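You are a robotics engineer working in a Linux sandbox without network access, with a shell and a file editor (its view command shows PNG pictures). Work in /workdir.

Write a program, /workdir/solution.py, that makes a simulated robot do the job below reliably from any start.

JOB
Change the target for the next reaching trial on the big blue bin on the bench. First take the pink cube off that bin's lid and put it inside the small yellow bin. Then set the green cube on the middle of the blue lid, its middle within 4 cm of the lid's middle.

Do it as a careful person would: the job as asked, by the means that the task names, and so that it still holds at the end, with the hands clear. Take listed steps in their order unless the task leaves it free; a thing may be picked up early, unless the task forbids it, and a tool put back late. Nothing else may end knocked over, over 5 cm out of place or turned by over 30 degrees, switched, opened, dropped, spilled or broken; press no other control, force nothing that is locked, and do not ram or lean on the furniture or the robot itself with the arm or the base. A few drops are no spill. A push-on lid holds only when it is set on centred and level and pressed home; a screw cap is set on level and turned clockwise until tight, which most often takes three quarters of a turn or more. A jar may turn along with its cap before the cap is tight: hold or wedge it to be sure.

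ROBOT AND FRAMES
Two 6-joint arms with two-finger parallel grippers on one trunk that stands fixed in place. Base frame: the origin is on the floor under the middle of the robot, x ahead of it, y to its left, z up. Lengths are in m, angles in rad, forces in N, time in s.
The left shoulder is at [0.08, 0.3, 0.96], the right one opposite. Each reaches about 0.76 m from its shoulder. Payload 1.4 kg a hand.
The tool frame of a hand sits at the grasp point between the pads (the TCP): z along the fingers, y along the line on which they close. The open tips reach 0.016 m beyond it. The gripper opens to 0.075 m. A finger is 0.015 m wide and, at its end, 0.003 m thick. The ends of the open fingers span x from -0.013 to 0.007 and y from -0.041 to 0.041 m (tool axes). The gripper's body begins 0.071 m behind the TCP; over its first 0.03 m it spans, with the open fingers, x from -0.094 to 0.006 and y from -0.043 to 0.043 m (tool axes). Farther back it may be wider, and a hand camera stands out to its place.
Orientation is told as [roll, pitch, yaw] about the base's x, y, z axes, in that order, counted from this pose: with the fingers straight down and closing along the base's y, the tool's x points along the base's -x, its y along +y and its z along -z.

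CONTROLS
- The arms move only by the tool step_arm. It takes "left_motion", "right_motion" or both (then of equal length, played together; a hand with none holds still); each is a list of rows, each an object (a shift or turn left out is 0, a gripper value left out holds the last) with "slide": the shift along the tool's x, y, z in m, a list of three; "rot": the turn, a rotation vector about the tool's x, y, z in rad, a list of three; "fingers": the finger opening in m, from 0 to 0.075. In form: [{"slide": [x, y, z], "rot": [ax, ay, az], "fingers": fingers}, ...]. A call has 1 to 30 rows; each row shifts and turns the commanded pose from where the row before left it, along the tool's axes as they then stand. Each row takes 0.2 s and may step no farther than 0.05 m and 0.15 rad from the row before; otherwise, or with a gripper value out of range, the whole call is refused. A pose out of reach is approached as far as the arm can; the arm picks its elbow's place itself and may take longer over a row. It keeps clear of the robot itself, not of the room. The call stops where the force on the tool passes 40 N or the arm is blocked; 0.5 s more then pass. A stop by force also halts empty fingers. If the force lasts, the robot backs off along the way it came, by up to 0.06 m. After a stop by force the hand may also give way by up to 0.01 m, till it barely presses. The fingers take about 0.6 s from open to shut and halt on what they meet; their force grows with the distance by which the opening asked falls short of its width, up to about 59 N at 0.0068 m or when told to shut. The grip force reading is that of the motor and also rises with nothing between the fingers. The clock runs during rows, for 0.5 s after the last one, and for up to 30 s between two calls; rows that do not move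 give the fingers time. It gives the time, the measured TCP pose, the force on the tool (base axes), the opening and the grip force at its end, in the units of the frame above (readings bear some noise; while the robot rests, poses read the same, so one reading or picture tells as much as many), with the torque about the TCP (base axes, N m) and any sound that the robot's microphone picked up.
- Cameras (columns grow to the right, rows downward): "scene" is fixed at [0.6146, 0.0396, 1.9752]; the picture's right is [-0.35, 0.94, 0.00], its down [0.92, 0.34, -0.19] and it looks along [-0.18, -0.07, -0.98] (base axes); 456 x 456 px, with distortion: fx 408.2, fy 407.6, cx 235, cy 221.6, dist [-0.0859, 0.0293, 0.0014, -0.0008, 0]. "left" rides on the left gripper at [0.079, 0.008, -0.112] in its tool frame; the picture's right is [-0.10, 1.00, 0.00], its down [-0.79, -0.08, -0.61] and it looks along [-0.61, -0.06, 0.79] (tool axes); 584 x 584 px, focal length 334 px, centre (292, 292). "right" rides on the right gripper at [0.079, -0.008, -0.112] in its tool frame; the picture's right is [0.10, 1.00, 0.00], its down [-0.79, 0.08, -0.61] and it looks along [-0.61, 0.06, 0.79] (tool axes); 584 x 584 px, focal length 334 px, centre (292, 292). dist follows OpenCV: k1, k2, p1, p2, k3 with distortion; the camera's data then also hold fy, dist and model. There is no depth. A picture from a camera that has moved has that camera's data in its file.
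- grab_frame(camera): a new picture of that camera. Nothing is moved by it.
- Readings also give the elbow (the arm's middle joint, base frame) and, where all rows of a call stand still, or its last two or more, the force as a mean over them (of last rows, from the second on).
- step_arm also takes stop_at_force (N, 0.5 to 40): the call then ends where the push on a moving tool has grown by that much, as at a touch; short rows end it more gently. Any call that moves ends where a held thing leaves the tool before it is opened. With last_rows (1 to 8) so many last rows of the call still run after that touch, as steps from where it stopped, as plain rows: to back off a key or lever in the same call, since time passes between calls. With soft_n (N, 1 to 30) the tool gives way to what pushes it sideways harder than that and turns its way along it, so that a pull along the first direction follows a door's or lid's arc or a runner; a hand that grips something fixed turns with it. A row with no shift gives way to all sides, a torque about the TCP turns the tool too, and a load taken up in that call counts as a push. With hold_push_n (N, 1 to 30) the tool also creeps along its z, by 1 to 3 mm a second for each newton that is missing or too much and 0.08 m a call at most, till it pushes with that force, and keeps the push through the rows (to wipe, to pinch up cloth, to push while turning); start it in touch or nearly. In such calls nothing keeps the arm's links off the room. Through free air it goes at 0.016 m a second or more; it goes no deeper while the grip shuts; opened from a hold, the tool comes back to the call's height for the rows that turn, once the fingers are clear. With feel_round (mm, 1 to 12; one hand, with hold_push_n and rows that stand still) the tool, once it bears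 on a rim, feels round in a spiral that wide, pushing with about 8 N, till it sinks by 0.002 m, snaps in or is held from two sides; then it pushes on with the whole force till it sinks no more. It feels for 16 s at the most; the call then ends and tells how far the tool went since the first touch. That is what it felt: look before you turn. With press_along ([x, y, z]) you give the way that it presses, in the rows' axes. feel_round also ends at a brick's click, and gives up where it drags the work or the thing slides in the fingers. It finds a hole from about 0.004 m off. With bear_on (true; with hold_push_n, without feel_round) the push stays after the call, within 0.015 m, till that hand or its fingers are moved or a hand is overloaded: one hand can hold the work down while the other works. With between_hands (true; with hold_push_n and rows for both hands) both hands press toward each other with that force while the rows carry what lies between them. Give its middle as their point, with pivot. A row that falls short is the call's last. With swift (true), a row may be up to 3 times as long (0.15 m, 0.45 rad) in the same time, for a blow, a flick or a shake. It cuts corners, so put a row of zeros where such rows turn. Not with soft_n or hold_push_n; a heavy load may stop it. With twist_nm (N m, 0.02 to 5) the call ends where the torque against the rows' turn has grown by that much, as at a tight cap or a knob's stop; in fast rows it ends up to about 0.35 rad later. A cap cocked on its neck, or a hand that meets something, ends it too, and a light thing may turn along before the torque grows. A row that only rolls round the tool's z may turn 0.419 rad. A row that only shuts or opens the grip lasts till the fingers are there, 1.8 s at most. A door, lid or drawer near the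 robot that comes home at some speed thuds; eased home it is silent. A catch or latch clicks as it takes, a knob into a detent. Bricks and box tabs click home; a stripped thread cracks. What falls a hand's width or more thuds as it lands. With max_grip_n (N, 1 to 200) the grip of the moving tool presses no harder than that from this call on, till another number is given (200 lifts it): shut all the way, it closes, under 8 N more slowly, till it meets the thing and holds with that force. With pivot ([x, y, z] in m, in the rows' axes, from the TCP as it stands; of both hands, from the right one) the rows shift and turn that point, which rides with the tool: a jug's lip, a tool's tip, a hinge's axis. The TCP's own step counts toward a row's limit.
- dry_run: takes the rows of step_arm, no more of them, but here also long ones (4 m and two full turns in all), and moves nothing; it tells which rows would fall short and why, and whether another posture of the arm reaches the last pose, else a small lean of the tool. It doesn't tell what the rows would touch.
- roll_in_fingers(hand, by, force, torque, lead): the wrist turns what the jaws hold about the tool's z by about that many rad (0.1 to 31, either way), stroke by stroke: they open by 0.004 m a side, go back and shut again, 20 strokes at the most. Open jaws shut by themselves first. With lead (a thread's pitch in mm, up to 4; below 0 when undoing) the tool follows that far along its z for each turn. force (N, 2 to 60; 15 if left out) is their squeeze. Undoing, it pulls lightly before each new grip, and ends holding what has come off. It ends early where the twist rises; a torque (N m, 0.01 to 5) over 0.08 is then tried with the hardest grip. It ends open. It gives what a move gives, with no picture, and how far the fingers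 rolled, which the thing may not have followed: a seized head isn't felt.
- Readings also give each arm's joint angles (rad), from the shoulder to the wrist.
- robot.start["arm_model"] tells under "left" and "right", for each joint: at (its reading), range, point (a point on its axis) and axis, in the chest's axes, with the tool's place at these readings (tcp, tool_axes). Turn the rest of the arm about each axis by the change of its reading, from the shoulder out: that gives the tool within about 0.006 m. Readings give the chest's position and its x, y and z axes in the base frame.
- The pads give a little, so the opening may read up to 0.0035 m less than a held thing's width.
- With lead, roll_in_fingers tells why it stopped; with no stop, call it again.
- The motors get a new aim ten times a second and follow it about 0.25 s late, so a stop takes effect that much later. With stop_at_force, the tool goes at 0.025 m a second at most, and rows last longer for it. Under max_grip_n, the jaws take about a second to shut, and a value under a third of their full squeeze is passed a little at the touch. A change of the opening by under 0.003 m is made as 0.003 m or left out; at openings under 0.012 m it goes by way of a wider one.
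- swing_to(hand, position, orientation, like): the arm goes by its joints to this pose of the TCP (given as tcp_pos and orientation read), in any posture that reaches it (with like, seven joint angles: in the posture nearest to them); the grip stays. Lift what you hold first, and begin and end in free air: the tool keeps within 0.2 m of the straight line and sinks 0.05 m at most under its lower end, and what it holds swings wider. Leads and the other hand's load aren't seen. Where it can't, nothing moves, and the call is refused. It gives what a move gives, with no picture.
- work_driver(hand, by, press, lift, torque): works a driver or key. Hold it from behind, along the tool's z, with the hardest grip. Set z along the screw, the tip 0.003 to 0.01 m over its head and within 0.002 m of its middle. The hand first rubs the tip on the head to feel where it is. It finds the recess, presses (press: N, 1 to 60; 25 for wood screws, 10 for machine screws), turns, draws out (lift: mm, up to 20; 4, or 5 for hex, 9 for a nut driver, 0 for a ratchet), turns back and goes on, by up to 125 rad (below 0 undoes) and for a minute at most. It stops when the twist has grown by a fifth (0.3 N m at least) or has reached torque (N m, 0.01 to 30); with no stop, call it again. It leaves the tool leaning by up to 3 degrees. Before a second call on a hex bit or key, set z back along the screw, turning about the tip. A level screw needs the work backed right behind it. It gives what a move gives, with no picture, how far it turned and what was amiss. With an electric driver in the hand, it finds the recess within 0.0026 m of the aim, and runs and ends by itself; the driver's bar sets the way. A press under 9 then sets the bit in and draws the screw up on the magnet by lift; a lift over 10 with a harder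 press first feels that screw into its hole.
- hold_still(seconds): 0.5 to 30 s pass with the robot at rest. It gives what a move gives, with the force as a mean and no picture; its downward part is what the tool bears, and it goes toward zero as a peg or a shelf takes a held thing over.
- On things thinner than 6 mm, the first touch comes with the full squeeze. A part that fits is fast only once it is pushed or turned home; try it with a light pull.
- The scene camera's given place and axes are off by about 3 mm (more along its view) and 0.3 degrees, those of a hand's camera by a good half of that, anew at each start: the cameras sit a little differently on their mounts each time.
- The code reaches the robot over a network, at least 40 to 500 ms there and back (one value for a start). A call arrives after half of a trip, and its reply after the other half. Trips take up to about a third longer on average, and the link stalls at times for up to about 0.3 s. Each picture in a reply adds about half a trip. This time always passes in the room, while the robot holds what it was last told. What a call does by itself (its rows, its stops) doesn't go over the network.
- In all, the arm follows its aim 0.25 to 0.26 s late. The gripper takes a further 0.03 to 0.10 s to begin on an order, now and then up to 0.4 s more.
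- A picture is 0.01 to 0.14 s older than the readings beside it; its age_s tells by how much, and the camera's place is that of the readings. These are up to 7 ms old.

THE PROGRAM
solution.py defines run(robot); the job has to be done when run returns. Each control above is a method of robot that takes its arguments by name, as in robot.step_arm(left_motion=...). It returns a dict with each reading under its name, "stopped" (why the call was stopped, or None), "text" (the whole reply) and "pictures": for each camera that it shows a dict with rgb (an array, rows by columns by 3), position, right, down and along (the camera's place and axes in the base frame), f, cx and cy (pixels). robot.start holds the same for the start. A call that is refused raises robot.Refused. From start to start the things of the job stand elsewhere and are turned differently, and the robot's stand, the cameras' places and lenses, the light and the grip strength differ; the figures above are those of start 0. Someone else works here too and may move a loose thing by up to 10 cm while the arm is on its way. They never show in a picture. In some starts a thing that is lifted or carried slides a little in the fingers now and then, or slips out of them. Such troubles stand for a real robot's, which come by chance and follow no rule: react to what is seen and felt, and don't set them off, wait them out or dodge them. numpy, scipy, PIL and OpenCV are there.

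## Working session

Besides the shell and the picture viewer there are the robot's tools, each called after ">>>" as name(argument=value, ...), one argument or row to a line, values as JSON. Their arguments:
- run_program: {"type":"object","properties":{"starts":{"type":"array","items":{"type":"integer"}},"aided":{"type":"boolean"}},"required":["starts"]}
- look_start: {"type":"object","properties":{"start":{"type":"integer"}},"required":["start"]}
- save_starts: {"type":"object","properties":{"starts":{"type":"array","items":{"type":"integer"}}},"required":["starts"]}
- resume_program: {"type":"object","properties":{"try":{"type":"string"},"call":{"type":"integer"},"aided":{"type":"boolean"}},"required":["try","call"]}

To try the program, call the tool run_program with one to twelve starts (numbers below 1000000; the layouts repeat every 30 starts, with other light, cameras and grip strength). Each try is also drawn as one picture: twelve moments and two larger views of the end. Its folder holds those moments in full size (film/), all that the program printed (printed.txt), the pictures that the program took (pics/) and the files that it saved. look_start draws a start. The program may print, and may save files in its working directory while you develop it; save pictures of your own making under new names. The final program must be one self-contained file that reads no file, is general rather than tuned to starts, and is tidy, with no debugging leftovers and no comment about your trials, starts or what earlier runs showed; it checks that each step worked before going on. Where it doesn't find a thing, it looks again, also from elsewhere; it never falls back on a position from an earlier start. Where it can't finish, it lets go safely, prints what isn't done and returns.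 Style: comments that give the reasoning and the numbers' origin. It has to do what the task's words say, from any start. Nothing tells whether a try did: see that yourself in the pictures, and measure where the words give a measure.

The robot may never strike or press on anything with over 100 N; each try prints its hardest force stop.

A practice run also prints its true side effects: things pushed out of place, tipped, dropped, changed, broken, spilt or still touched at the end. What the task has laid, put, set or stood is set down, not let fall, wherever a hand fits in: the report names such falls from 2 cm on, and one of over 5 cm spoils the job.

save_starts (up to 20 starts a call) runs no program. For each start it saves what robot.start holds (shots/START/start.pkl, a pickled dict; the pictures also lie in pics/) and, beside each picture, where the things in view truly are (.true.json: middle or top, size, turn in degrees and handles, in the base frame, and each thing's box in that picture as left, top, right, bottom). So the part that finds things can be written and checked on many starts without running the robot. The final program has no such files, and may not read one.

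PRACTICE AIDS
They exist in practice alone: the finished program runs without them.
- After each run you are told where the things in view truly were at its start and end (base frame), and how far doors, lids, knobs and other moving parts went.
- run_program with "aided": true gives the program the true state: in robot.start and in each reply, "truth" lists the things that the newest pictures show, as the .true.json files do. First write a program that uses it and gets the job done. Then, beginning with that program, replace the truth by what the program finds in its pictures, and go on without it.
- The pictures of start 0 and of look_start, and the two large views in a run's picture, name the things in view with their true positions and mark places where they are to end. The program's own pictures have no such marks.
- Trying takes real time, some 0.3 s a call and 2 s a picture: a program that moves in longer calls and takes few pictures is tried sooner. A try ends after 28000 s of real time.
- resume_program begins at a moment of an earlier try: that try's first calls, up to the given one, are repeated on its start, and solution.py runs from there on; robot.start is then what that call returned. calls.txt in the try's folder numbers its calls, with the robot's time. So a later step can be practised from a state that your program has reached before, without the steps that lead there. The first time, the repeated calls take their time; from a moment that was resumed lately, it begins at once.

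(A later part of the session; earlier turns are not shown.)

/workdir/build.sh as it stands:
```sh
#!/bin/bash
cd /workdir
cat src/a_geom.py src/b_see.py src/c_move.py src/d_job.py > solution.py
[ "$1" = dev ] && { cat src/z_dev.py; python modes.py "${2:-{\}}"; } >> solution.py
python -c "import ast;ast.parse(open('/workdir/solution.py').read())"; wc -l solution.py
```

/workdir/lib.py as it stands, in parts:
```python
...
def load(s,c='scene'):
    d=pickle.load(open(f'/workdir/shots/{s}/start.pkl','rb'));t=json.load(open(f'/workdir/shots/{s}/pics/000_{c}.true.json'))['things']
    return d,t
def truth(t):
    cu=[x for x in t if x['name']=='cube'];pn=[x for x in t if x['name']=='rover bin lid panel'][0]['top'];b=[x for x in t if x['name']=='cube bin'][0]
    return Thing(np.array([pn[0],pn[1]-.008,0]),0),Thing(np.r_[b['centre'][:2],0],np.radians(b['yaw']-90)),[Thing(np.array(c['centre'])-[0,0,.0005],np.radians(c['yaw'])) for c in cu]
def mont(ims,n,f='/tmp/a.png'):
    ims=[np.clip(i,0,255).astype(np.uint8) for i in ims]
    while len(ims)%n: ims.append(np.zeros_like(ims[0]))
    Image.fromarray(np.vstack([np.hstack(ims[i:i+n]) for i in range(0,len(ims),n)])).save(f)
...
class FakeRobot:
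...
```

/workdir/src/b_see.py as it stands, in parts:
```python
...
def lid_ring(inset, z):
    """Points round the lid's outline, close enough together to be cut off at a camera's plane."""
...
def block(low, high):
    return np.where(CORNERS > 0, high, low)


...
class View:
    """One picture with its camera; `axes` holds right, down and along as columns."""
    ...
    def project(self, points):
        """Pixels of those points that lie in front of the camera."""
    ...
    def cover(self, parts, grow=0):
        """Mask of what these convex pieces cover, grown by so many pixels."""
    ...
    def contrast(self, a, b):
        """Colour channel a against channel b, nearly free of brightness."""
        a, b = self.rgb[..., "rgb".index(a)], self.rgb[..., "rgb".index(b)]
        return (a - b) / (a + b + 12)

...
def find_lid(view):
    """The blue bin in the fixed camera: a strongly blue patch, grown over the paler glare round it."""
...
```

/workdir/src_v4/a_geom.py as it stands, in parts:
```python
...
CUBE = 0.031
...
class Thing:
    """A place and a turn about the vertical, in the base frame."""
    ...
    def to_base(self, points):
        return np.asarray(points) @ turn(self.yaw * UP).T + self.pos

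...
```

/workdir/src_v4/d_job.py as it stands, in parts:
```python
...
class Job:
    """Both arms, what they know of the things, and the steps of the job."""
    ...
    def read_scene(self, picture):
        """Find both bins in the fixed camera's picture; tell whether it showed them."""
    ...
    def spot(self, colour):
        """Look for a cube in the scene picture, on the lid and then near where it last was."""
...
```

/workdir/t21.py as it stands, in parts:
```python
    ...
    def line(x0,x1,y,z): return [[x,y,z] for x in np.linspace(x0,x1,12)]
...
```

>>> run_program(
  starts=[625843,604975,351934,156734,295683,611123,954179,320557,98447,731192],
)

```text
start 625843: the program ran to its end; ended at 156 s after 57 calls; force stops 0; side effects: none; picture: runs/036_start625843/film.png
truly, at the start (base frame, m): cube middle [0.6, -0.03, 1.054], turned 0.0 degrees; cube bin middle [0.592, 0.29, 0.822], turned 117.0 degrees; cube middle [0.57, -0.25, 1.054], turned 0.0 degrees; rover bin lid panel top [0.66, -0.192, 1.035], turned 0.0 degrees; cube middle [0.525, 0.289, 0.779], turned -132.0 degrees; cube middle [0.553, 0.236, 0.779], turned -143.0 degrees; cube middle [0.606, 0.263, 0.779], turned -165.0 degrees; rover bin middle [0.66, -0.2, 0.91], turned 0.0 degrees; rover bin lid middle [0.66, -0.2, 1.049], turned 0.0 degrees
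truly, at the end (base frame, m): cube middle [0.648, 0.318, 0.779], turned 16.0 degrees; cube bin middle [0.592, 0.29, 0.822], turned 117.0 degrees; cube middle [0.66, -0.21, 1.05], turned 24.0 degrees; rover bin lid panel top [0.66, -0.192, 1.035], turned 0.0 degrees
Done: the pink cube is in the yellow bin and the green one on the middle of the lid.

start 604975: the program ran to its end; ended at 216 s after 75 calls; force stops 0; side effects: none; picture: runs/036_start604975/film.png
truly, at the start (base frame, m): cube middle [0.6, -0.08, 1.054], turned 0.0 degrees; cube bin middle [0.592, 0.262, 0.822], turned 104.0 degrees; cube middle [0.57, -0.3, 1.054], turned 0.0 degrees; rover bin lid panel top [0.66, -0.242, 1.035], turned 0.0 degrees; cube middle [0.527, 0.277, 0.779], turned -145.0 degrees; cube middle [0.541, 0.218, 0.779], turned -156.0 degrees; cube middle [0.599, 0.233, 0.779], turned -178.0 degrees; rover bin middle [0.66, -0.25, 0.91], turned 0.0 degrees; rover bin lid middle [0.66, -0.25, 1.049], turned 0.0 degrees
truly, at the end (base frame, m): cube middle [0.643, 0.278, 0.779], turned 2.0 degrees; cube bin middle [0.592, 0.262, 0.822], turned 104.0 degrees; cube middle [0.659, -0.259, 1.05], turned 21.0 degrees; rover bin lid panel top [0.66, -0.242, 1.035], turned 0.0 degrees; rover bin lid middle [0.66, -0.25, 1.049], turned 0.0 degrees
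No arm reaches the green cube.
Done: the pink cube is in the yellow bin and the green one on the middle of the lid.

start 351934: the program ran to its end; ended at 109 s after 42 calls; force stops 0; side effects: none; picture: runs/036_start351934/film.png
truly, at the start (base frame, m): cube middle [0.5, 0.02, 1.054], turned 0.0 degrees; cube bin middle [0.485, 0.331, 0.822], turned 98.0 degrees; cube middle [0.47, -0.2, 1.054], turned 0.0 degrees; rover bin lid panel top [0.56, -0.142, 1.035], turned 0.0 degrees; cube middle [0.43, 0.293, 0.779], turned -162.0 degrees; cube middle [0.421, 0.352, 0.779], turned -151.0 degrees; cube middle [0.489, 0.301, 0.779], turned 176.0 degrees; rover bin lid middle [0.56, -0.15, 1.049], turned 0.0 degrees
truly, at the end (base frame, m): cube middle [0.539, 0.344, 0.779], turned 0.0 degrees; cube bin middle [0.485, 0.331, 0.822], turned 98.0 degrees; cube middle [0.552, -0.152, 1.05], turned 11.0 degrees; rover bin lid panel top [0.56, -0.142, 1.035], turned 0.0 degrees; cube middle [0.421, 0.352, 0.779], turned -151.0 degrees; cube middle [0.43, 0.293, 0.779], turned -162.0 degrees; rover bin lid middle [0.56, -0.15, 1.049], turned 0.0 degrees; cube middle [0.489, 0.301, 0.779], turned 176.0 degrees
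Done: the pink cube is in the yellow bin and the green one on the middle of the lid.

start 156734: the program ran to its end; ended at 155 s after 64 calls; force stops 0; side effects: none; picture: runs/036_start156734/film.png
truly, at the start (base frame, m): cube middle [0.6, -0.03, 1.054], turned 0.0 degrees; cube bin middle [0.591, 0.294, 0.822], turned 88.0 degrees; cube middle [0.57, -0.25, 1.054], turned 0.0 degrees; rover bin lid panel top [0.66, -0.192, 1.035], turned 0.0 degrees; cube middle [0.53, 0.266, 0.779], turned -172.0 degrees; cube middle [0.59, 0.264, 0.779], turned 166.0 degrees; rover bin middle [0.66, -0.2, 0.91], turned 0.0 degrees; rover bin lid middle [0.66, -0.2, 1.049], turned 0.0 degrees
truly, at the end (base frame, m): cube middle [0.651, 0.296, 0.779], turned 78.0 degrees; cube bin middle [0.591, 0.294, 0.822], turned 88.0 degrees; cube middle [0.649, -0.208, 1.05], turned 23.0 degrees; rover bin lid panel top [0.66, -0.192, 1.035], turned 0.0 degrees; cube middle [0.532, 0.326, 0.779], turned -161.0 degrees
Done: the pink cube is in the yellow bin and the green one on the middle of the lid.

start 295683: the program ran to its end; ended at 169 s after 62 calls; force stops 0; side effects: none; picture: runs/036_start295683/film.png
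truly, at the start (base frame, m): cube middle [0.55, -0.03, 1.054], turned 0.0 degrees; cube bin middle [0.548, 0.303, 0.822], turned 112.0 degrees; cube middle [0.52, -0.25, 1.054], turned 0.0 degrees; rover bin lid panel top [0.61, -0.192, 1.035], turned 0.0 degrees; cube middle [0.481, 0.309, 0.779], turned -137.0 degrees; cube middle [0.503, 0.253, 0.779], turned -148.0 degrees; cube middle [0.559, 0.275, 0.779], turned -170.0 degrees
truly, at the end (base frame, m): cube middle [0.607, 0.328, 0.779], turned 104.0 degrees; cube bin middle [0.548, 0.303, 0.822], turned 112.0 degrees; cube middle [0.607, -0.204, 1.05], turned 10.0 degrees; rover bin lid panel top [0.61, -0.192, 1.035], turned 0.0 degrees; cube middle [0.481, 0.309, 0.779], turned -137.0 degrees; rover bin lid middle [0.61, -0.2, 1.049], turned 0.0 degrees
Done: the pink cube is in the yellow bin and the green one on the middle of the lid.

start 611123: the program ran to its end; ended at 180 s after 70 calls; force stops 0; side effects: none; picture: runs/036_start611123/film.png
truly, at the start (base frame, m): cube middle [0.5, -0.03, 1.054], turned 0.0 degrees; cube bin middle [0.488, 0.245, 0.822], turned 89.0 degrees; cube middle [0.47, -0.25, 1.054], turned 0.0 degrees; rover bin lid panel top [0.56, -0.192, 1.035], turned 0.0 degrees; cube middle [0.428, 0.276, 0.779], turned -160.0 degrees; cube middle [0.428, 0.216, 0.779], turned -171.0 degrees; cube middle [0.488, 0.215, 0.779], turned 167.0 degrees; rover bin lid middle [0.56, -0.2, 1.049], turned 0.0 degrees; rover bin middle [0.56, -0.2, 0.91], turned 0.0 degrees
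truly, at the end (base frame, m): cube middle [0.551, 0.245, 0.779], turned 97.0 degrees; cube bin middle [0.488, 0.245, 0.822], turned 89.0 degrees; cube middle [0.555, -0.205, 1.05], turned 20.0 degrees; rover bin lid panel top [0.56, -0.192, 1.035], turned 0.0 degrees; rover bin lid middle [0.56, -0.2, 1.049], turned 0.0 degrees; cube middle [0.428, 0.276, 0.779], turned -160.0 degrees; rover bin middle [0.56, -0.2, 0.91], turned 0.0 degrees; cube middle [0.428, 0.216, 0.779], turned -171.0 degrees
Done: the pink cube is in the yellow bin and the green one on the middle of the lid.

start 954179: the program ran to its end; ended at 112 s after 42 calls; force stops 0; side effects: none; picture: runs/036_start954179/film.png
truly, at the start (base frame, m): cube middle [0.55, 0.02, 1.054], turned 0.0 degrees; cube bin middle [0.538, 0.342, 0.822], turned 87.0 degrees; cube middle [0.52, -0.2, 1.054], turned 0.0 degrees; rover bin lid panel top [0.61, -0.142, 1.035], turned 0.0 degrees; cube middle [0.477, 0.315, 0.779], turned -173.0 degrees; cube middle [0.479, 0.375, 0.779], turned -162.0 degrees; cube middle [0.537, 0.312, 0.779], turned 165.0 degrees
truly, at the end (base frame, m): cube middle [0.601, 0.34, 0.779], turned -13.0 degrees; cube bin middle [0.538, 0.342, 0.822], turned 87.0 degrees; cube middle [0.603, -0.148, 1.05], turned 14.0 degrees; rover bin lid panel top [0.61, -0.142, 1.035], turned 0.0 degrees; cube middle [0.479, 0.375, 0.779], turned -162.0 degrees; cube middle [0.477, 0.315, 0.779], turned -173.0 degrees; cube middle [0.537, 0.312, 0.779], turned 165.0 degrees
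Done: the pink cube is in the yellow bin and the green one on the middle of the lid.

start 320557: the program ran to its end; ended at 156 s after 58 calls; force stops 0; side effects: none; picture: runs/036_start320557/film.png
truly, at the start (base frame, m): cube middle [0.6, -0.03, 1.054], turned 0.0 degrees; cube bin middle [0.588, 0.302, 0.822], turned 107.0 degrees; cube middle [0.57, -0.25, 1.054], turned 0.0 degrees; rover bin lid panel top [0.66, -0.192, 1.035], turned 0.0 degrees; cube middle [0.54, 0.255, 0.779], turned -153.0 degrees; cube middle [0.597, 0.273, 0.779], turned -175.0 degrees; rover bin middle [0.66, -0.2, 0.91], turned 0.0 degrees; rover bin lid middle [0.66, -0.2, 1.049], turned 0.0 degrees
truly, at the end (base frame, m): cube middle [0.648, 0.321, 0.779], turned 3.0 degrees; cube bin middle [0.588, 0.302, 0.822], turned 108.0 degrees; cube middle [0.653, -0.203, 1.05], turned 22.0 degrees; rover bin lid panel top [0.66, -0.192, 1.035], turned 0.0 degrees; cube middle [0.522, 0.313, 0.779], turned -141.0 degrees
Done: the pink cube is in the yellow bin and the green one on the middle of the lid.

start 98447: the program ran to its end; ended at 146 s after 59 calls; force stops 0; side effects: none; picture: runs/036_start98447/film.png
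truly, at the start (base frame, m): cube middle [0.55, -0.08, 1.054], turned 0.0 degrees; cube bin middle [0.543, 0.289, 0.822], turned 80.0 degrees; cube middle [0.52, -0.3, 1.054], turned 0.0 degrees; rover bin lid panel top [0.61, -0.242, 1.035], turned 0.0 degrees; cube middle [0.479, 0.27, 0.779], turned -180.0 degrees; cube middle [0.489, 0.329, 0.779], turned -169.0 degrees; cube middle [0.538, 0.259, 0.779], turned 158.0 degrees; rover bin lid middle [0.61, -0.25, 1.049], turned 0.0 degrees
truly, at the end (base frame, m): cube middle [0.604, 0.279, 0.779], turned 80.0 degrees; cube bin middle [0.543, 0.289, 0.822], turned 80.0 degrees; cube middle [0.615, -0.261, 1.05], turned 15.0 degrees; rover bin lid panel top [0.61, -0.242, 1.035], turned 0.0 degrees; rover bin lid middle [0.61, -0.25, 1.049], turned 0.0 degrees; cube middle [0.489, 0.329, 0.779], turned -169.0 degrees; cube middle [0.479, 0.27, 0.779], turned -180.0 degrees
Done: the pink cube is in the yellow bin and the green one on the middle of the lid.

start 731192: the program ran to its end; ended at 154 s after 64 calls; force stops 0; side effects: none; picture: runs/036_start731192/film.png
truly, at the start (base frame, m): cube middle [0.5, -0.08, 1.054], turned 0.0 degrees; cube bin middle [0.481, 0.26, 0.822], turned 113.0 degrees; cube middle [0.47, -0.3, 1.054], turned 0.0 degrees; rover bin lid panel top [0.56, -0.242, 1.035], turned 0.0 degrees; cube middle [0.414, 0.264, 0.779], turned -136.0 degrees; cube middle [0.438, 0.209, 0.779], turned -147.0 degrees; cube middle [0.493, 0.232, 0.779], turned -169.0 degrees; rover bin lid middle [0.56, -0.25, 1.049], turned 0.0 degrees; rover bin middle [0.56, -0.25, 0.91], turned 0.0 degrees
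truly, at the end (base frame, m): cube middle [0.54, 0.286, 0.779], turned 105.0 degrees; cube bin middle [0.481, 0.26, 0.822], turned 113.0 degrees; cube middle [0.557, -0.251, 1.05], turned 9.0 degrees; rover bin lid panel top [0.56, -0.242, 1.035], turned 0.0 degrees; rover bin lid middle [0.56, -0.25, 1.049], turned 0.0 degrees; cube middle [0.414, 0.264, 0.779], turned -136.0 degrees; rover bin middle [0.56, -0.25, 0.91], turned 0.0 degrees; cube middle [0.438, 0.209, 0.779], turned -147.0 degrees
Done: the pink cube is in the yellow bin and the green one on the middle of the lid.
```

```bash
cd /workdir && ls runs/035_start617292/pics | grep png | tr '\n' ' ' | sed 's/.png//g' | cut -c1-900; echo; ls runs/036_start604975/pics | grep png | tr '\n' ' ' | sed 's/.png//g'; cat > t74.py <<'EOF'
from lib import *
def pic(p):
    d=json.load(open(p+'.json'));d['rgb']=np.asarray(Image.open(p+'.png').convert('RGB'));return d
ims=[]
for r in sys.argv[1:]:
    s=int(r.split('start')[1]);job=Job(FakeRobot(load(s%30)[0]));print(r)
    for f in sorted(glob.glob(f'runs/{r}/pics/*_scene.png'))[:7]:
        p=pic(f[:-4]);ok=job.read_scene(p);w=job.world
        out=[(c,job.spot(c) and (w.cubes[c].pos*1000).round().tolist()) for c in('pink','green')]
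        print(f[-13:],ok,w.lid.pos*1000,out)
        im=np.ascontiguousarray(p['rgb'].copy())
        for (c,x),col in zip(out,[(255,0,0),(0,160,0)]):
            if x: cv2.circle(im,tuple(job.scene.project(np.array(x)/1000)[0].round().astype(int)),14,col,1)
        ims.append((r,im))
sel=[]
for r in sys.argv[1:]: sel+=[im for q,im in ims if q==r][1:4]
mont(sel,3)
EOF
echo; python t74.py 035_start617292 036_start604975
```

```text
000_left 000_right 000_scene 004_scene 009_left 011_left 014_left 020_left 023_left 026_left 034_scene 038_right 040_right 043_right 048_right 051_right 058_scene 061_left 064_scene 066_left 070_scene 072_left 075_left 077_left 080_left 082_left 086_right 088_right 091_right 093_right 095_right 099_left 102_scene 104_left 106_left 109_left 111_left 113_left 117_right 119_right 122_right 124_right 126_right 130_left 132_scene 134_left 137_scene 139_left 141_scene 143_left 145_left 147_left 150_left 153_right 155_right 158_right 160_right 162_right 165_left 168_scene 170_left 172_left 174_left 177_left 180_right 182_right 184_right 187_right 189_right 192_left 194_scene 196_left 198_scene 200_left 202_scene 204_left 206_left 208_left 212_right 214_right 216_right 218_right 220_right 224_left 226_scene 228_left 230_left 232_left 235_right 238_right 240_right 242_right 244_right 247_left 

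000_left 000_right 000_scene 005_scene 008_left 010_left 016_right 020_right 022_right 028_right 030_right 037_scene 040_left 045_left 055_left 058_left 060_left 067_scene 069_left 072_scene 074_left 077_left 082_right 084_right 092_right 094_right 100_scene 
035_start617292
000_scene.png True [ 611.9 -152.1    0. ] [('pink', [552.0, 20.0, 1054.0]), ('green', [517.0, -196.0, 1054.0])]
004_scene.png True [ 611.9 -152.     0. ] [('pink', [552.0, 20.0, 1054.0]), ('green', [517.0, -196.0, 1054.0])]
034_scene.png True [ 611.9 -152.1    0. ] [('pink', False), ('green', [517.0, -196.0, 1054.0])]
058_scene.png True [ 612.  -152.3    0. ] [('pink', [607.0, -155.0, 1054.0]), ('green', False)]
064_scene.png True [ 611.9 -152.     0. ] [('pink', [607.0, -155.0, 1054.0]), ('green', False)]
070_scene.png True [ 612.  -152.2    0. ] [('pink', [607.0, -155.0, 1054.0]), ('green', False)]
102_scene.png True [ 611.9 -152.2    0. ] [('pink', [608.0, -155.0, 1054.0]), ('green', False)]
036_start604975
000_scene.png True [ 663.1 -260.     0. ] [('pink', [603.0, -86.0, 1054.0]), ('green', False)]
005_scene.png True [ 663.3 -259.9    0. ] [('pink', [603.0, -86.0, 1054.0]), ('green', False)]
037_scene.png True [ 663.3 -259.9    0. ] [('pink', [547.0, -74.0, 1054.0]), ('green', False)]
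067_scene.png True [ 668.2 -259.3    0. ] [('pink', False), ('green', False)]
072_scene.png True [ 663.3 -259.9    0. ] [('pink', False), ('green', False)]
100_scene.png True [ 668.7 -259.2    0. ] [('pink', False), ('green', [659.0, -262.0, 1054.0])]
```

View /tmp/a.png

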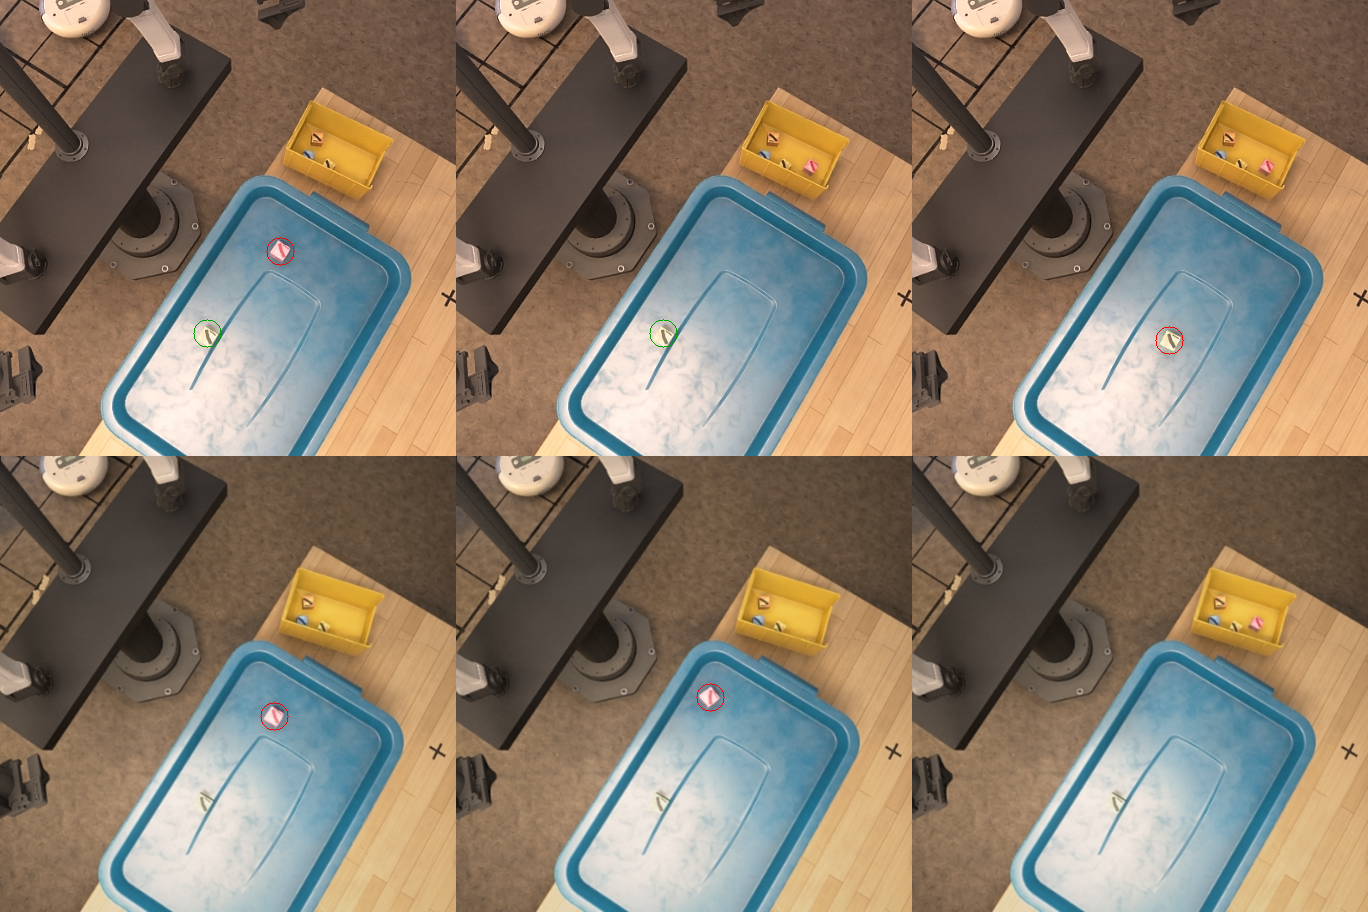

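```bash
cd /workdir && cat > t75.py <<'EOF'
# cache of scene pictures with the lid's fit and the cubes' true places on the lid
from lib import *
import multiprocessing as mp
def pic(p):
    d=json.load(open(p+'.json'));d['rgb']=np.asarray(Image.open(p+'.png').convert('RGB'));return d
def one(a):
    s,p,kind=a;T=truth(load(s%30)[1])[0];v=View(pic(p));lid=find_lid(v)
    if lid is None: return None
    c=dict(pink=lid.pos+[-.06,.17,1.054],green=lid.pos+[-.09,-.05,1.054]) if kind=='start' else dict(green=lid.pos+[-.003,-.005,1.054])
    return dict(s=s,p=p,kind=kind,lid=(lid.pos,lid.yaw),cubes=c)
if __name__=='__main__':
    P={}
    for s in os.listdir('shots'):
        if s.isdigit(): P[int(s),'start']=f'shots/{s}/pics/000_scene'
    for r in sorted(glob.glob('runs/0*_start*')):
        f=sorted(glob.glob(r+'/pics/*_scene.png'));s=int(r.split('start')[1])
        if len(f)>1 and (s,'start') not in P: P[s,'start']=f[1][:-4]
        txt=open(r+'/printed.txt').read() if os.path.exists(r+'/printed.txt') else ''
        if len(f)>2 and ('Done:' in txt or s==617292) and np.asarray(Image.open(f[-1])).std()>10: P[s,'end']=f[-1][:-4]
    R=[r for r in mp.Pool(2).map(one,[(s,p,k) for (s,k),p in sorted(P.items())],4) if r];print(len(P),len(R),sum(r['kind']=='end' for r in R));pickle.dump(R,open('scenes.pkl','wb'))
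EOF
export OMP_NUM_THREADS=1 OPENBLAS_NUM_THREADS=1; time python t75.py; python -c "import matplotlib; print(matplotlib.__version__)"
```

```text
513 513 166
real	2m47.591s
user	5m8.084s
sys	0m1.023s
Traceback (most recent call last):
  File "<string>", line 1, in <module>
    import matplotlib; print(matplotlib.__version__)
    ^^^^^^^^^^^^^^^^^
ModuleNotFoundError: No module named 'matplotlib'
```

```bash
cd /workdir && python - <<'EOF'
from PIL import Image
d='runs/035_start617292/pics/'
f=['061_left','072_left','075_left','077_left','080_left','082_left']
o=Image.new('RGB',(440*3,880))
for k,x in enumerate(f): o.paste(Image.open(d+x+'.png').convert('RGB').resize((440,440)),(440*(k%3),440*(k//3)))
o.save('/tmp/b.png')
EOF
```

```text
(no output)
```

View /tmp/b.png

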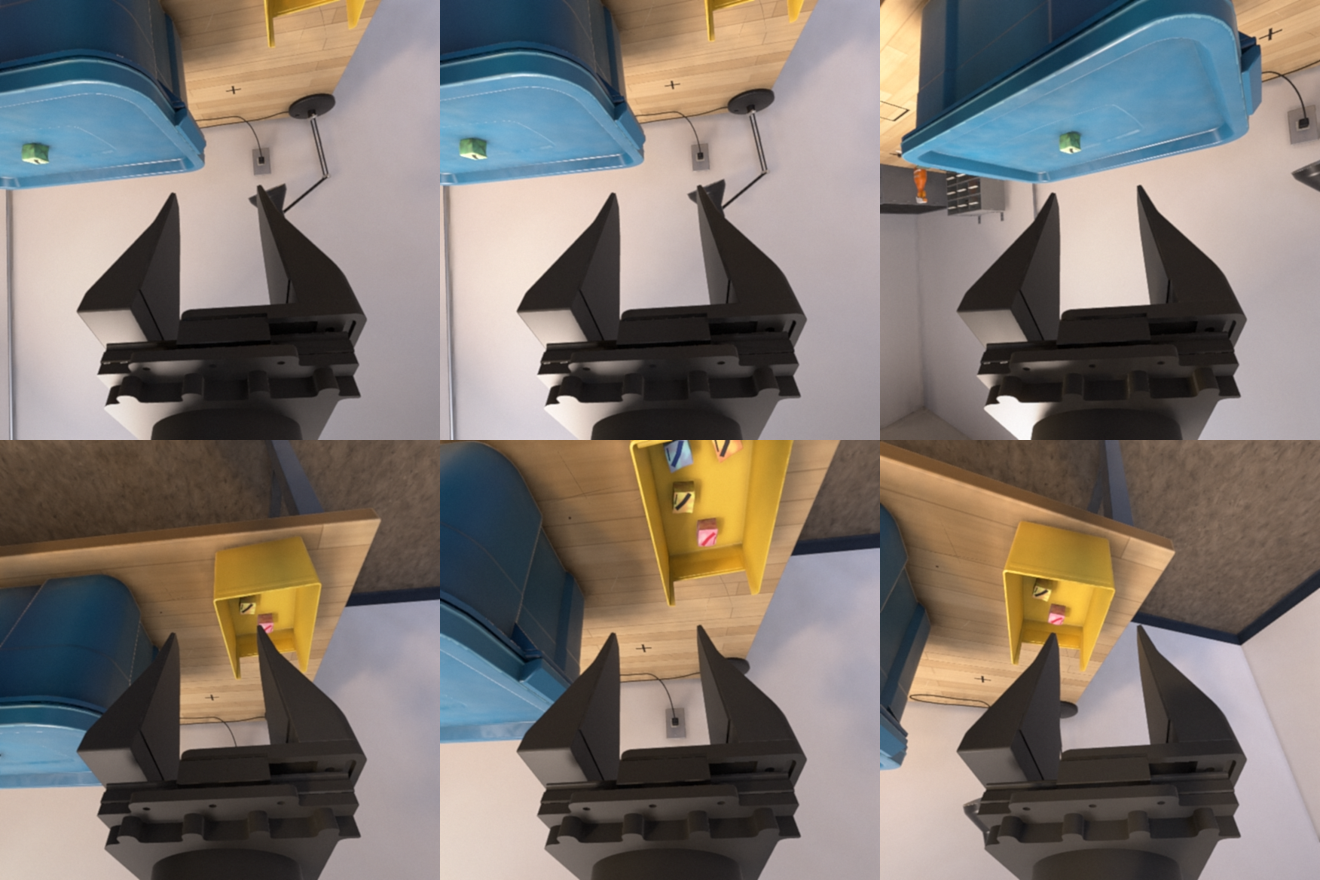

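```bash
cd /workdir && rm -rf src_v5 && cp -r src src_v5 && ./build.sh dev && cat > t76.py <<'EOF'
from lib import *
def pic(p):
    d=json.load(open(p+'.json'));d['rgb']=np.asarray(Image.open(p+'.png').convert('RGB'));return d
S=pickle.load(open('scenes.pkl','rb'));pts=[]
for e in S:
    v=View(pic(e['p']));size=CUBE*v.focal[0]/(v.pos[2]-1.054)
    around=cv2.medianBlur(v.rgb.astype(np.uint8),2*int(1.6*size)+1)+12.
    L=np.log((v.rgb+12)/around)/2;A=np.log(v.rgb+12)/2
    disc=cv2.getStructuringElement(cv2.MORPH_ELLIPSE,(2*round(.5*size)+1,)*2);disc=disc/disc.sum()
    F=cv2.filter2D(np.dstack([L[...,0]-L[...,1],L[...,2]-L[...,1],A[...,0]-A[...,1],A[...,2]-A[...,1]]).astype(np.float32),-1,disc)
    for c,p in e['cubes'].items():
        m=v.cover([p+block([-.012,-.012,0],[.012,.012,.01])])>0
        if not m.any(): continue
        f=F[m];pts.append((c,e['s'],f[np.argmax(np.hypot(f[:,0],f[:,1]))]))
im=np.full((600,1200,3),255,np.uint8)
for k in (0,1):
    o=np.array([200+600*k,300]);cv2.line(im,(600*k,300),(600*k+600,300),(0,0,0));cv2.line(im,(o[0],0),(o[0],600),(0,0,0))
    for t in (-.1,.1,.2): cv2.putText(im,str(t),(int(o[0]+t*1200),315),0,.4,(0,0,0));cv2.putText(im,str(t),(int(o[0])+3,int(300-t*1200)),0,.4,(0,0,0))
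    for c,s,f in pts: cv2.circle(im,tuple((o+f[2*k:2*k+2]*[1200,-1200]).astype(int)),5 if s==617292 else 2,(230,0,120) if c=='pink' else (0,150,0),1 if s==617292 else -1)
    cv2.putText(im,['relative: x r-g, y b-g','absolute'][k],(600*k+10,20),0,.6,(0,0,0))
Image.fromarray(im).save('/tmp/a.png')
EOF
python t76.py
```

```text
1502 solution.py
```

>>> run_program(
  starts=[617292,604975],
)

```text
start 617292: the program ran to its end; ended at 327 s after 112 calls; force stops 0; side effects: none; picture: runs/037_start617292/film.png
truly, at the start (base frame, m): cube middle [0.55, 0.02, 1.054], turned 0.0 degrees; cube bin middle [0.533, 0.367, 0.822], turned 95.0 degrees; cube middle [0.52, -0.2, 1.054], turned 0.0 degrees; rover bin lid panel top [0.61, -0.142, 1.035], turned 0.0 degrees; cube middle [0.476, 0.331, 0.779], turned -165.0 degrees; cube middle [0.47, 0.391, 0.779], turned -154.0 degrees; cube middle [0.536, 0.337, 0.779], turned 173.0 degrees
truly, at the end (base frame, m): cube middle [0.591, 0.379, 0.779], turned 28.0 degrees; cube bin middle [0.533, 0.368, 0.822], turned 96.0 degrees; cube middle [0.605, -0.157, 1.05], turned 20.0 degrees; rover bin lid panel top [0.61, -0.142, 1.035], turned 0.0 degrees; cube middle [0.47, 0.391, 0.779], turned -153.0 degrees; cube middle [0.476, 0.332, 0.779], turned -164.0 degrees; cube middle [0.536, 0.338, 0.779], turned 174.0 degrees
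No arm reaches the pink cube.
No arm reaches the pink cube.
No arm reaches the pink cube.
No arm reaches the pink cube.
No arm reaches the pink cube.
No arm reaches the pink cube.
Done: the pink cube is in the yellow bin and the green one on the middle of the lid.

start 604975: the program ran to its end; ended at 425 s after 143 calls; force stops 0; side effects: none; picture: runs/037_start604975/film.png
truly, at the start (base frame, m): cube middle [0.6, -0.08, 1.054], turned 0.0 degrees; cube bin middle [0.592, 0.262, 0.822], turned 104.0 degrees; cube middle [0.57, -0.3, 1.054], turned 0.0 degrees; rover bin lid panel top [0.66, -0.242, 1.035], turned 0.0 degrees; cube middle [0.527, 0.277, 0.779], turned -145.0 degrees; cube middle [0.541, 0.218, 0.779], turned -156.0 degrees; cube middle [0.599, 0.233, 0.779], turned -178.0 degrees; rover bin middle [0.66, -0.25, 0.91], turned 0.0 degrees; rover bin lid middle [0.66, -0.25, 1.049], turned 0.0 degrees
truly, at the end (base frame, m): cube middle [0.648, 0.278, 0.779], turned 2.0 degrees; cube bin middle [0.592, 0.262, 0.822], turned 104.0 degrees; cube middle [0.659, -0.26, 1.05], turned 14.0 degrees; rover bin lid panel top [0.66, -0.242, 1.035], turned 0.0 degrees; rover bin lid middle [0.66, -0.25, 1.049], turned 0.0 degrees
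No arm reaches the green cube.
No arm reaches the green cube.
No arm reaches the green cube.
No arm reaches the green cube.
No arm reaches the green cube.
No arm reaches the green cube.
No arm reaches the green cube.
No arm reaches the green cube.
No arm reaches the green cube.
No arm reaches the green cube.
Done: the pink cube is in the yellow bin and the green one on the middle of the lid.
```

View /tmp/a.png

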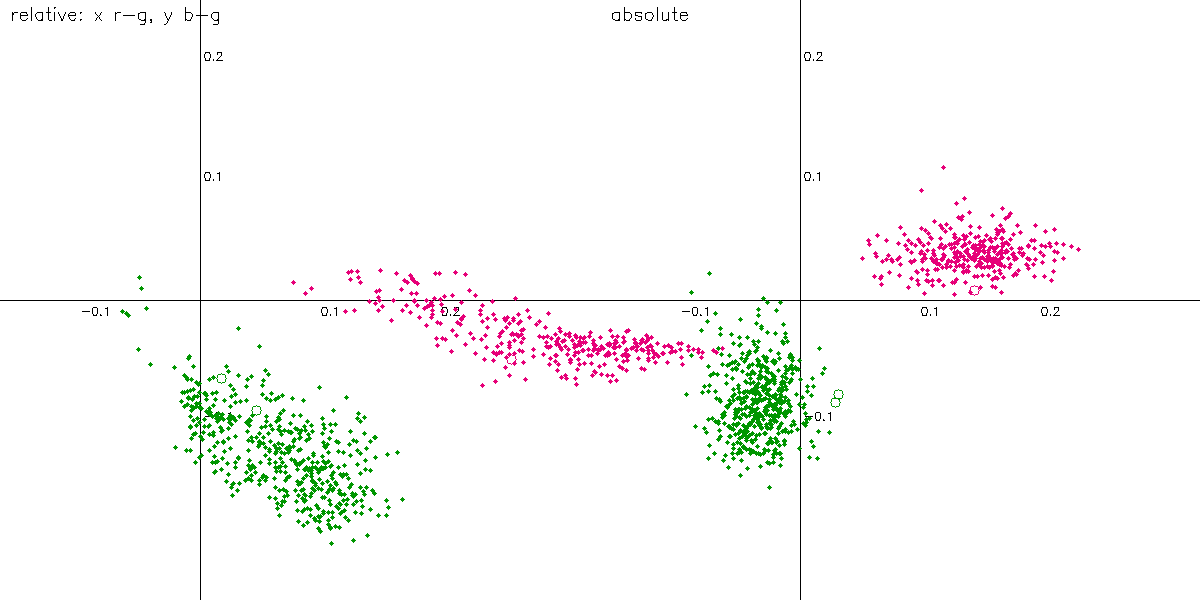

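```bash
cd /workdir && cat > t77.py <<'EOF'
from lib import *
def pic(p):
    d=json.load(open(p+'.json'));d['rgb']=np.asarray(Image.open(p+'.png').convert('RGB'));return d
if not os.path.exists('/tmp/feat.pkl'):
    D=[]
    for e in pickle.load(open('scenes.pkl','rb')):
        v=View(pic(e['p']));size=CUBE*v.focal[0]/(v.pos[2]-1.054)
        around=cv2.medianBlur(v.rgb.astype(np.uint8),2*int(1.6*size)+1)+12.
        L=np.log((v.rgb+12)/around)/2
        on=v.cover([Thing(*e['lid']).to_base(lid_ring(0.035,1.054))])>0
        y,x=np.nonzero(on);sl=np.s_[max(y.min()-12,0):y.max()+12,max(x.min()-12,0):x.max()+12]
        near={c:(v.cover([p+block([-.02,-.02,0],[.02,.02,.01])])>0)[sl] for c,p in e['cubes'].items()}
        wide={c:(v.cover([p+block([-.045,-.045,0],[.045,.045,.01])])>0)[sl] for c,p in e['cubes'].items()}
        f=lambda a:a[sl].astype(np.float32)
        D.append(dict(s=e['s'],kind=e['kind'],p=e['p'],size=size,u=f(L[...,0]-L[...,1]),w=f(L[...,2]-L[...,1]),R=f(v.contrast('r','g')),B=f(v.contrast('b','g')),on=on[sl],near=near,wide=wide))
    pickle.dump(D,open('/tmp/feat.pkl','wb'))
D=pickle.load(open('/tmp/feat.pkl','rb'));np.set_printoptions(precision=3)
def test(name,c,fn,lo=-.03,hi=.12,rad=.6,show=4):
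    T,F=[],[]
    for d in D:
        disc=cv2.getStructuringElement(cv2.MORPH_ELLIPSE,(2*round(rad*d['size'])+1,)*2)
        s=cv2.filter2D(np.clip(fn(d['u'],d['w'],d['R'],d['B']),lo,hi).astype(np.float32),-1,disc/disc.sum())
        if c in d['near'] and (d['near'][c]&d['on']).any(): T.append((round(float(s[d['near'][c]&d['on']].max()),3),d['s'],d['kind'][0]))
        F.append((round(float(s[d['on']&~d['wide'].get(c,np.zeros(1,bool))].max()),3),d['s'],d['kind'][0]))
    T.sort();F.sort(reverse=True);t=np.array([x[0] for x in T]);f=np.array([x[0] for x in F])
    print(f'{c:5} {name:28} true 0/1/5/50%',np.percentile(t,[0,1,5,50]),'false 100/99/95',np.percentile(f,[100,99,95]),'missed at 1.3 max false',int((t<1.3*f.max()).sum()),'/',len(t), (T[:show],F[:show]) if show else '')
mn=np.minimum.reduce
if __name__=='__main__':
    test('old','pink',lambda u,w,R,B:np.minimum(u,R+.01),show=2)
    for k in (.3,.4,.5):
        for g in (1.5,3): test(f'old & {g} side{k}','pink',lambda u,w,R,B:mn([u,R+.01,g*(w+k*u)]),show=0)
    test('u & 2 side.4','pink',lambda u,w,R,B:mn([u,2*(w+.4*u)]),show=0)
    test('old & B','pink',lambda u,w,R,B:mn([u,R+.01,B+.1]),show=0)
    test('old','green',lambda u,w,R,B:-w-2*np.maximum(R-.03,0),show=2)
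    for k in (.2,.3,.4,.5,.6): test(f'-side{k}','green',lambda u,w,R,B:-w-k*u,show=0)
    for k in (.3,.5): test(f'-side{k} & -w','green',lambda u,w,R,B:np.minimum(-w-k*u,-w),show=0)
    for k in (.3,.5): test(f'-w-{k}max(u,0)','green',lambda u,w,R,B:-w-k*np.maximum(u,0),show=0)
EOF
python t77.py
```

```text
pink  old                          true 0/1/5/50% [0.039 0.051 0.064 0.093] false 100/99/95 [0.035 0.022 0.017] missed at 1.3 max false 3 / 347 ([(0.039, 1113, 's'), (0.041, 1017, 's')], [(0.035, 617292, 'e'), (0.03, 1073, 's')])
pink  old & 1.5 side0.3            true 0/1/5/50% [0.007 0.023 0.034 0.064] false 100/99/95 [0.008 0.007 0.004] missed at 1.3 max false 2 / 347 
pink  old & 3 side0.3              true 0/1/5/50% [0.016 0.035 0.05  0.083] false 100/99/95 [0.01  0.009 0.005] missed at 1.3 max false 0 / 347 
pink  old & 1.5 side0.4            true 0/1/5/50% [0.025 0.041 0.053 0.082] false 100/99/95 [0.009 0.008 0.005] missed at 1.3 max false 0 / 347 
pink  old & 3 side0.4              true 0/1/5/50% [0.027 0.045 0.062 0.091] false 100/99/95 [0.011 0.009 0.006] missed at 1.3 max false 0 / 347 
pink  old & 1.5 side0.5            true 0/1/5/50% [0.038 0.048 0.062 0.09 ] false 100/99/95 [0.01  0.009 0.006] missed at 1.3 max false 0 / 347 
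pink  old & 3 side0.5              true 0/1/5/50% [0.038 0.047 0.064 0.093] false 100/99/95 [0.013 0.01  0.008] missed at 1.3 max false 0 / 347 
pink  u & 2 side.4                 true 0/1/5/50% [0.052 0.061 0.076 0.103] false 100/99/95 [0.058 0.044 0.033] missed at 1.3 max false 17 / 347 
pink  old & B                      true 0/1/5/50% [0.039 0.051 0.064 0.092] false 100/99/95 [0.024 0.02  0.016] missed at 1.3 max false 0 / 347 
green old                          true 0/1/5/50% [0.006 0.04  0.061 0.107] false 100/99/95 [0.073 0.038 0.023] missed at 1.3 max false 150 / 513 ([(0.006, 678906, 's'), (0.022, 678906, 'e')], [(0.073, 1036, 'e'), (0.043, 1022, 'e')])
green -side0.2                     true 0/1/5/50% [0.005 0.038 0.059 0.1  ] false 100/99/95 [0.08  0.045 0.034] missed at 1.3 max false 295 / 513 
green -side0.3                     true 0/1/5/50% [0.004 0.039 0.056 0.096] false 100/99/95 [0.103 0.074 0.061] missed at 1.3 max false 513 / 513 
green -side0.4                     true 0/1/5/50% [0.005 0.038 0.055 0.092] false 100/99/95 [0.112 0.093 0.086] missed at 1.3 max false 513 / 513 
green -side0.5                     true 0/1/5/50% [0.006 0.036 0.052 0.087] false 100/99/95 [0.115 0.108 0.102] missed at 1.3 max false 513 / 513 
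green -side0.6                     true 0/1/5/50% [0.005 0.035 0.046 0.082] false 100/99/95 [0.118 0.114 0.11 ] missed at 1.3 max false 513 / 513 
green -side0.3 & -w                true 0/1/5/50% [0.002 0.036 0.054 0.096] false 100/99/95 [0.072 0.022 0.013] missed at 1.3 max false 244 / 513 
green -side0.5 & -w                true 0/1/5/50% [0.    0.03  0.047 0.085] false 100/99/95 [0.068 0.017 0.01 ] missed at 1.3 max false 296 / 513 
green -w-0.3max(u,0)               true 0/1/5/50% [0.002 0.036 0.054 0.096] false 100/99/95 [0.072 0.022 0.013] missed at 1.3 max false 244 / 513 
green -w-0.5max(u,0)               true 0/1/5/50% [0.    0.03  0.047 0.085] false 100/99/95 [0.068 0.017 0.01 ] missed at 1.3 max false 296 / 513 
```

```bash
cd /workdir && cat > t78.py <<'EOF'
from t77 import *
D[:]=[d for d in D if not(d['s'] in(1036,) and d['kind']=='end')]
test('new','pink',lambda u,w,R,B:mn([u,R+.01,1.5*w+.75*u]),show=4)
test('new2','pink',lambda u,w,R,B:mn([u,R+.01,2*w+u]),show=4)
test('old','green',lambda u,w,R,B:-w-2*np.maximum(R-.03,0),show=8)
for k in (.2,.3,.4,.5): test(f'-w-{k}max(u,0)','green',lambda u,w,R,B:-w-k*np.maximum(u,0),show=8)
test('both','green',lambda u,w,R,B:-w-.3*np.maximum(u,0)-2*np.maximum(R-.06,0),show=8)
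test('lo 0.1','green',lambda u,w,R,B:-w-.3*np.maximum(u,0),lo=-.1,show=8)
test('rad .45','green',lambda u,w,R,B:-w-.3*np.maximum(u,0),rad=.45,show=8)
EOF
python t78.py | sed "s/, 's')/s/g; s/, 'e')/e/g; s/[(]0\./ ./g"; echo; cut -c1-190 runs/037_start604975/trace.txt | grep -n -i -E "fit_cube|search|choose|No arm" | head -40
```

```text
pink  new                          true 0/1/5/50% [0.038 0.048 0.062 0.09 ] false 100/99/95 [0.01  0.009 0.006] missed at 1.3 max false 0 / 347 ([ .038, 1017s,  .038, 1113s,  .043, 678906s,  .045, 1064s], [ .01, 360171s,  .009, 1090s,  .009, 1090e,  .009, 1014s])
pink  new2                         true 0/1/5/50% [0.038 0.048 0.064 0.092] false 100/99/95 [0.012 0.009 0.007] missed at 1.3 max false 0 / 347 ([ .038, 1017s,  .038, 1113s,  .044, 678906s,  .045, 1064s], [ .012, 75s,  .011, 360171s,  .01, 1014s,  .01, 1014e])
green old                          true 0/1/5/50% [0.006 0.04  0.061 0.107] false 100/99/95 [0.043 0.036 0.023] missed at 1.3 max false 17 / 512 ([ .006, 678906s,  .022, 678906e,  .03, 1132s,  .037, 604975s,  .038, 1014s,  .04, 1008e,  .04, 1008s,  .041, 1014e], [ .043, 1022e,  .04, 818742e,  .039, 818742s,  .039, 1017s,  .038, 678906s,  .036, 414800s,  .034, 414800e,  .032, 655442e])
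green -w-0.2max(u,0)               true 0/1/5/50% [0.003 0.037 0.057 0.1  ] false 100/99/95 [0.045 0.025 0.015] missed at 1.3 max false 30 / 512 ([ .003, 678906s,  .016, 678906e,  .028, 1132s,  .033, 1008s,  .035, 1008e,  .037, 1014s,  .037, 604975s,  .039, 1014e], [ .045, 1022e,  .029, 14e,  .028, 60e,  .026, 818742e,  .026, 1017s,  .025, 818742s,  .024, 67s,  .023, 678906s])
green -w-0.3max(u,0)               true 0/1/5/50% [0.002 0.036 0.054 0.096] false 100/99/95 [0.044 0.021 0.013] missed at 1.3 max false 35 / 512 ([ .002, 678906s,  .013, 678906e,  .027, 1132s,  .03, 1008s,  .033, 1008e,  .036, 1090s,  .036, 604975s,  .037, 1014s], [ .044, 1022e,  .029, 14e,  .027, 60e,  .022, 1017s,  .022, 67s,  .021, 67e,  .02, 818742e,  .019, 1017e])
green -w-0.4max(u,0)               true 0/1/5/50% [0.001 0.033 0.05  0.09 ] false 100/99/95 [0.042 0.019 0.011] missed at 1.3 max false 33 / 512 ([ .001, 678906s,  .011, 678906e,  .026, 1132s,  .027, 1008s,  .03, 1008e,  .033, 1090s,  .036, 604975s,  .037, 1014s], [ .042, 1022e,  .028, 14e,  .025, 60e,  .019, 1017s,  .019, 67s,  .019, 67e,  .018, 117e,  .017, 117s])
green -w-0.5max(u,0)               true 0/1/5/50% [0.    0.03  0.047 0.085] false 100/99/95 [0.04  0.017 0.01 ] missed at 1.3 max false 41 / 512 ([(-0.0, 678906s,  .008, 678906e,  .024, 1008s,  .026, 1132s,  .028, 1008e,  .03, 1090s,  .033, 1132e,  .035, 1007s], [ .04, 1022e,  .027, 14e,  .024, 60e,  .017, 1017s,  .017, 117e,  .017, 67s,  .016, 117s,  .016, 67e])
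green both                         true 0/1/5/50% [0.002 0.036 0.054 0.096] false 100/99/95 [0.043 0.021 0.013] missed at 1.3 max false 31 / 512 ([ .002, 678906s,  .013, 678906e,  .027, 1132s,  .03, 1008s,  .033, 1008e,  .036, 1090s,  .036, 604975s,  .037, 1014s], [ .043, 1022e,  .029, 14e,  .027, 60e,  .022, 1017s,  .022, 67s,  .021, 67e,  .02, 818742e,  .019, 1017e])
green lo 0.1                       true 0/1/5/50% [0.002 0.036 0.054 0.096] false 100/99/95 [0.044 0.021 0.013] missed at 1.3 max false 35 / 512 ([ .002, 678906s,  .013, 678906e,  .027, 1132s,  .03, 1008s,  .033, 1008e,  .036, 1090s,  .036, 604975s,  .037, 1014s], [ .044, 1022e,  .029, 14e,  .027, 60e,  .022, 1017s,  .022, 67s,  .021, 67e,  .02, 818742e,  .019, 1017e])
green rad .45                      true 0/1/5/50% [0.005 0.044 0.063 0.106] false 100/99/95 [0.051 0.026 0.014] missed at 1.3 max false 30 / 512 ([ .005, 678906s,  .016, 678906e,  .032, 1132s,  .043, 1008s,  .043, 604975s,  .044, 1008e,  .045, 1014e,  .046, 1132e], [ .051, 1022e,  .031, 818742e,  .029, 818742s,  .028, 1017s,  .027, 14e,  .026, 1017e,  .024, 67s,  .023, 67e])

17:  22.4 #7 CHOOSE pink right cost 6.8 [589 -87 1063 h5 d42] relay (array([ 543.3,  -69.6, 1038. ,    0. ]), -20)
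59:  87.1 #30 CHOOSE pink left cost 2.7 [537 -68 1058 h-25 d36] relay None
101: 152.6 #51 choose SETBACK No arm reaches the green cube.
114: 168.8 #57 choose SETBACK No arm reaches the green cube.
132: 193.4 #65 choose SETBACK No arm reaches the green cube.
150: 217.6 #73 choose SETBACK No arm reaches the green cube.
161: 231.2 #77 choose SETBACK No arm reaches the green cube.
172: 243.0 #81 choose SETBACK No arm reaches the green cube.
190: 264.8 #89 choose SETBACK No arm reaches the green cube.
208: 288.9 #97 choose SETBACK No arm reaches the green cube.
221: 307.1 #103 choose SETBACK No arm reaches the green cube.
235: 325.2 #109 choose SETBACK No arm reaches the green cube.
253: 349.0 #117 CHOOSE green right cost 0.4 [569 -309 1056 h-15 d30] relay None
```

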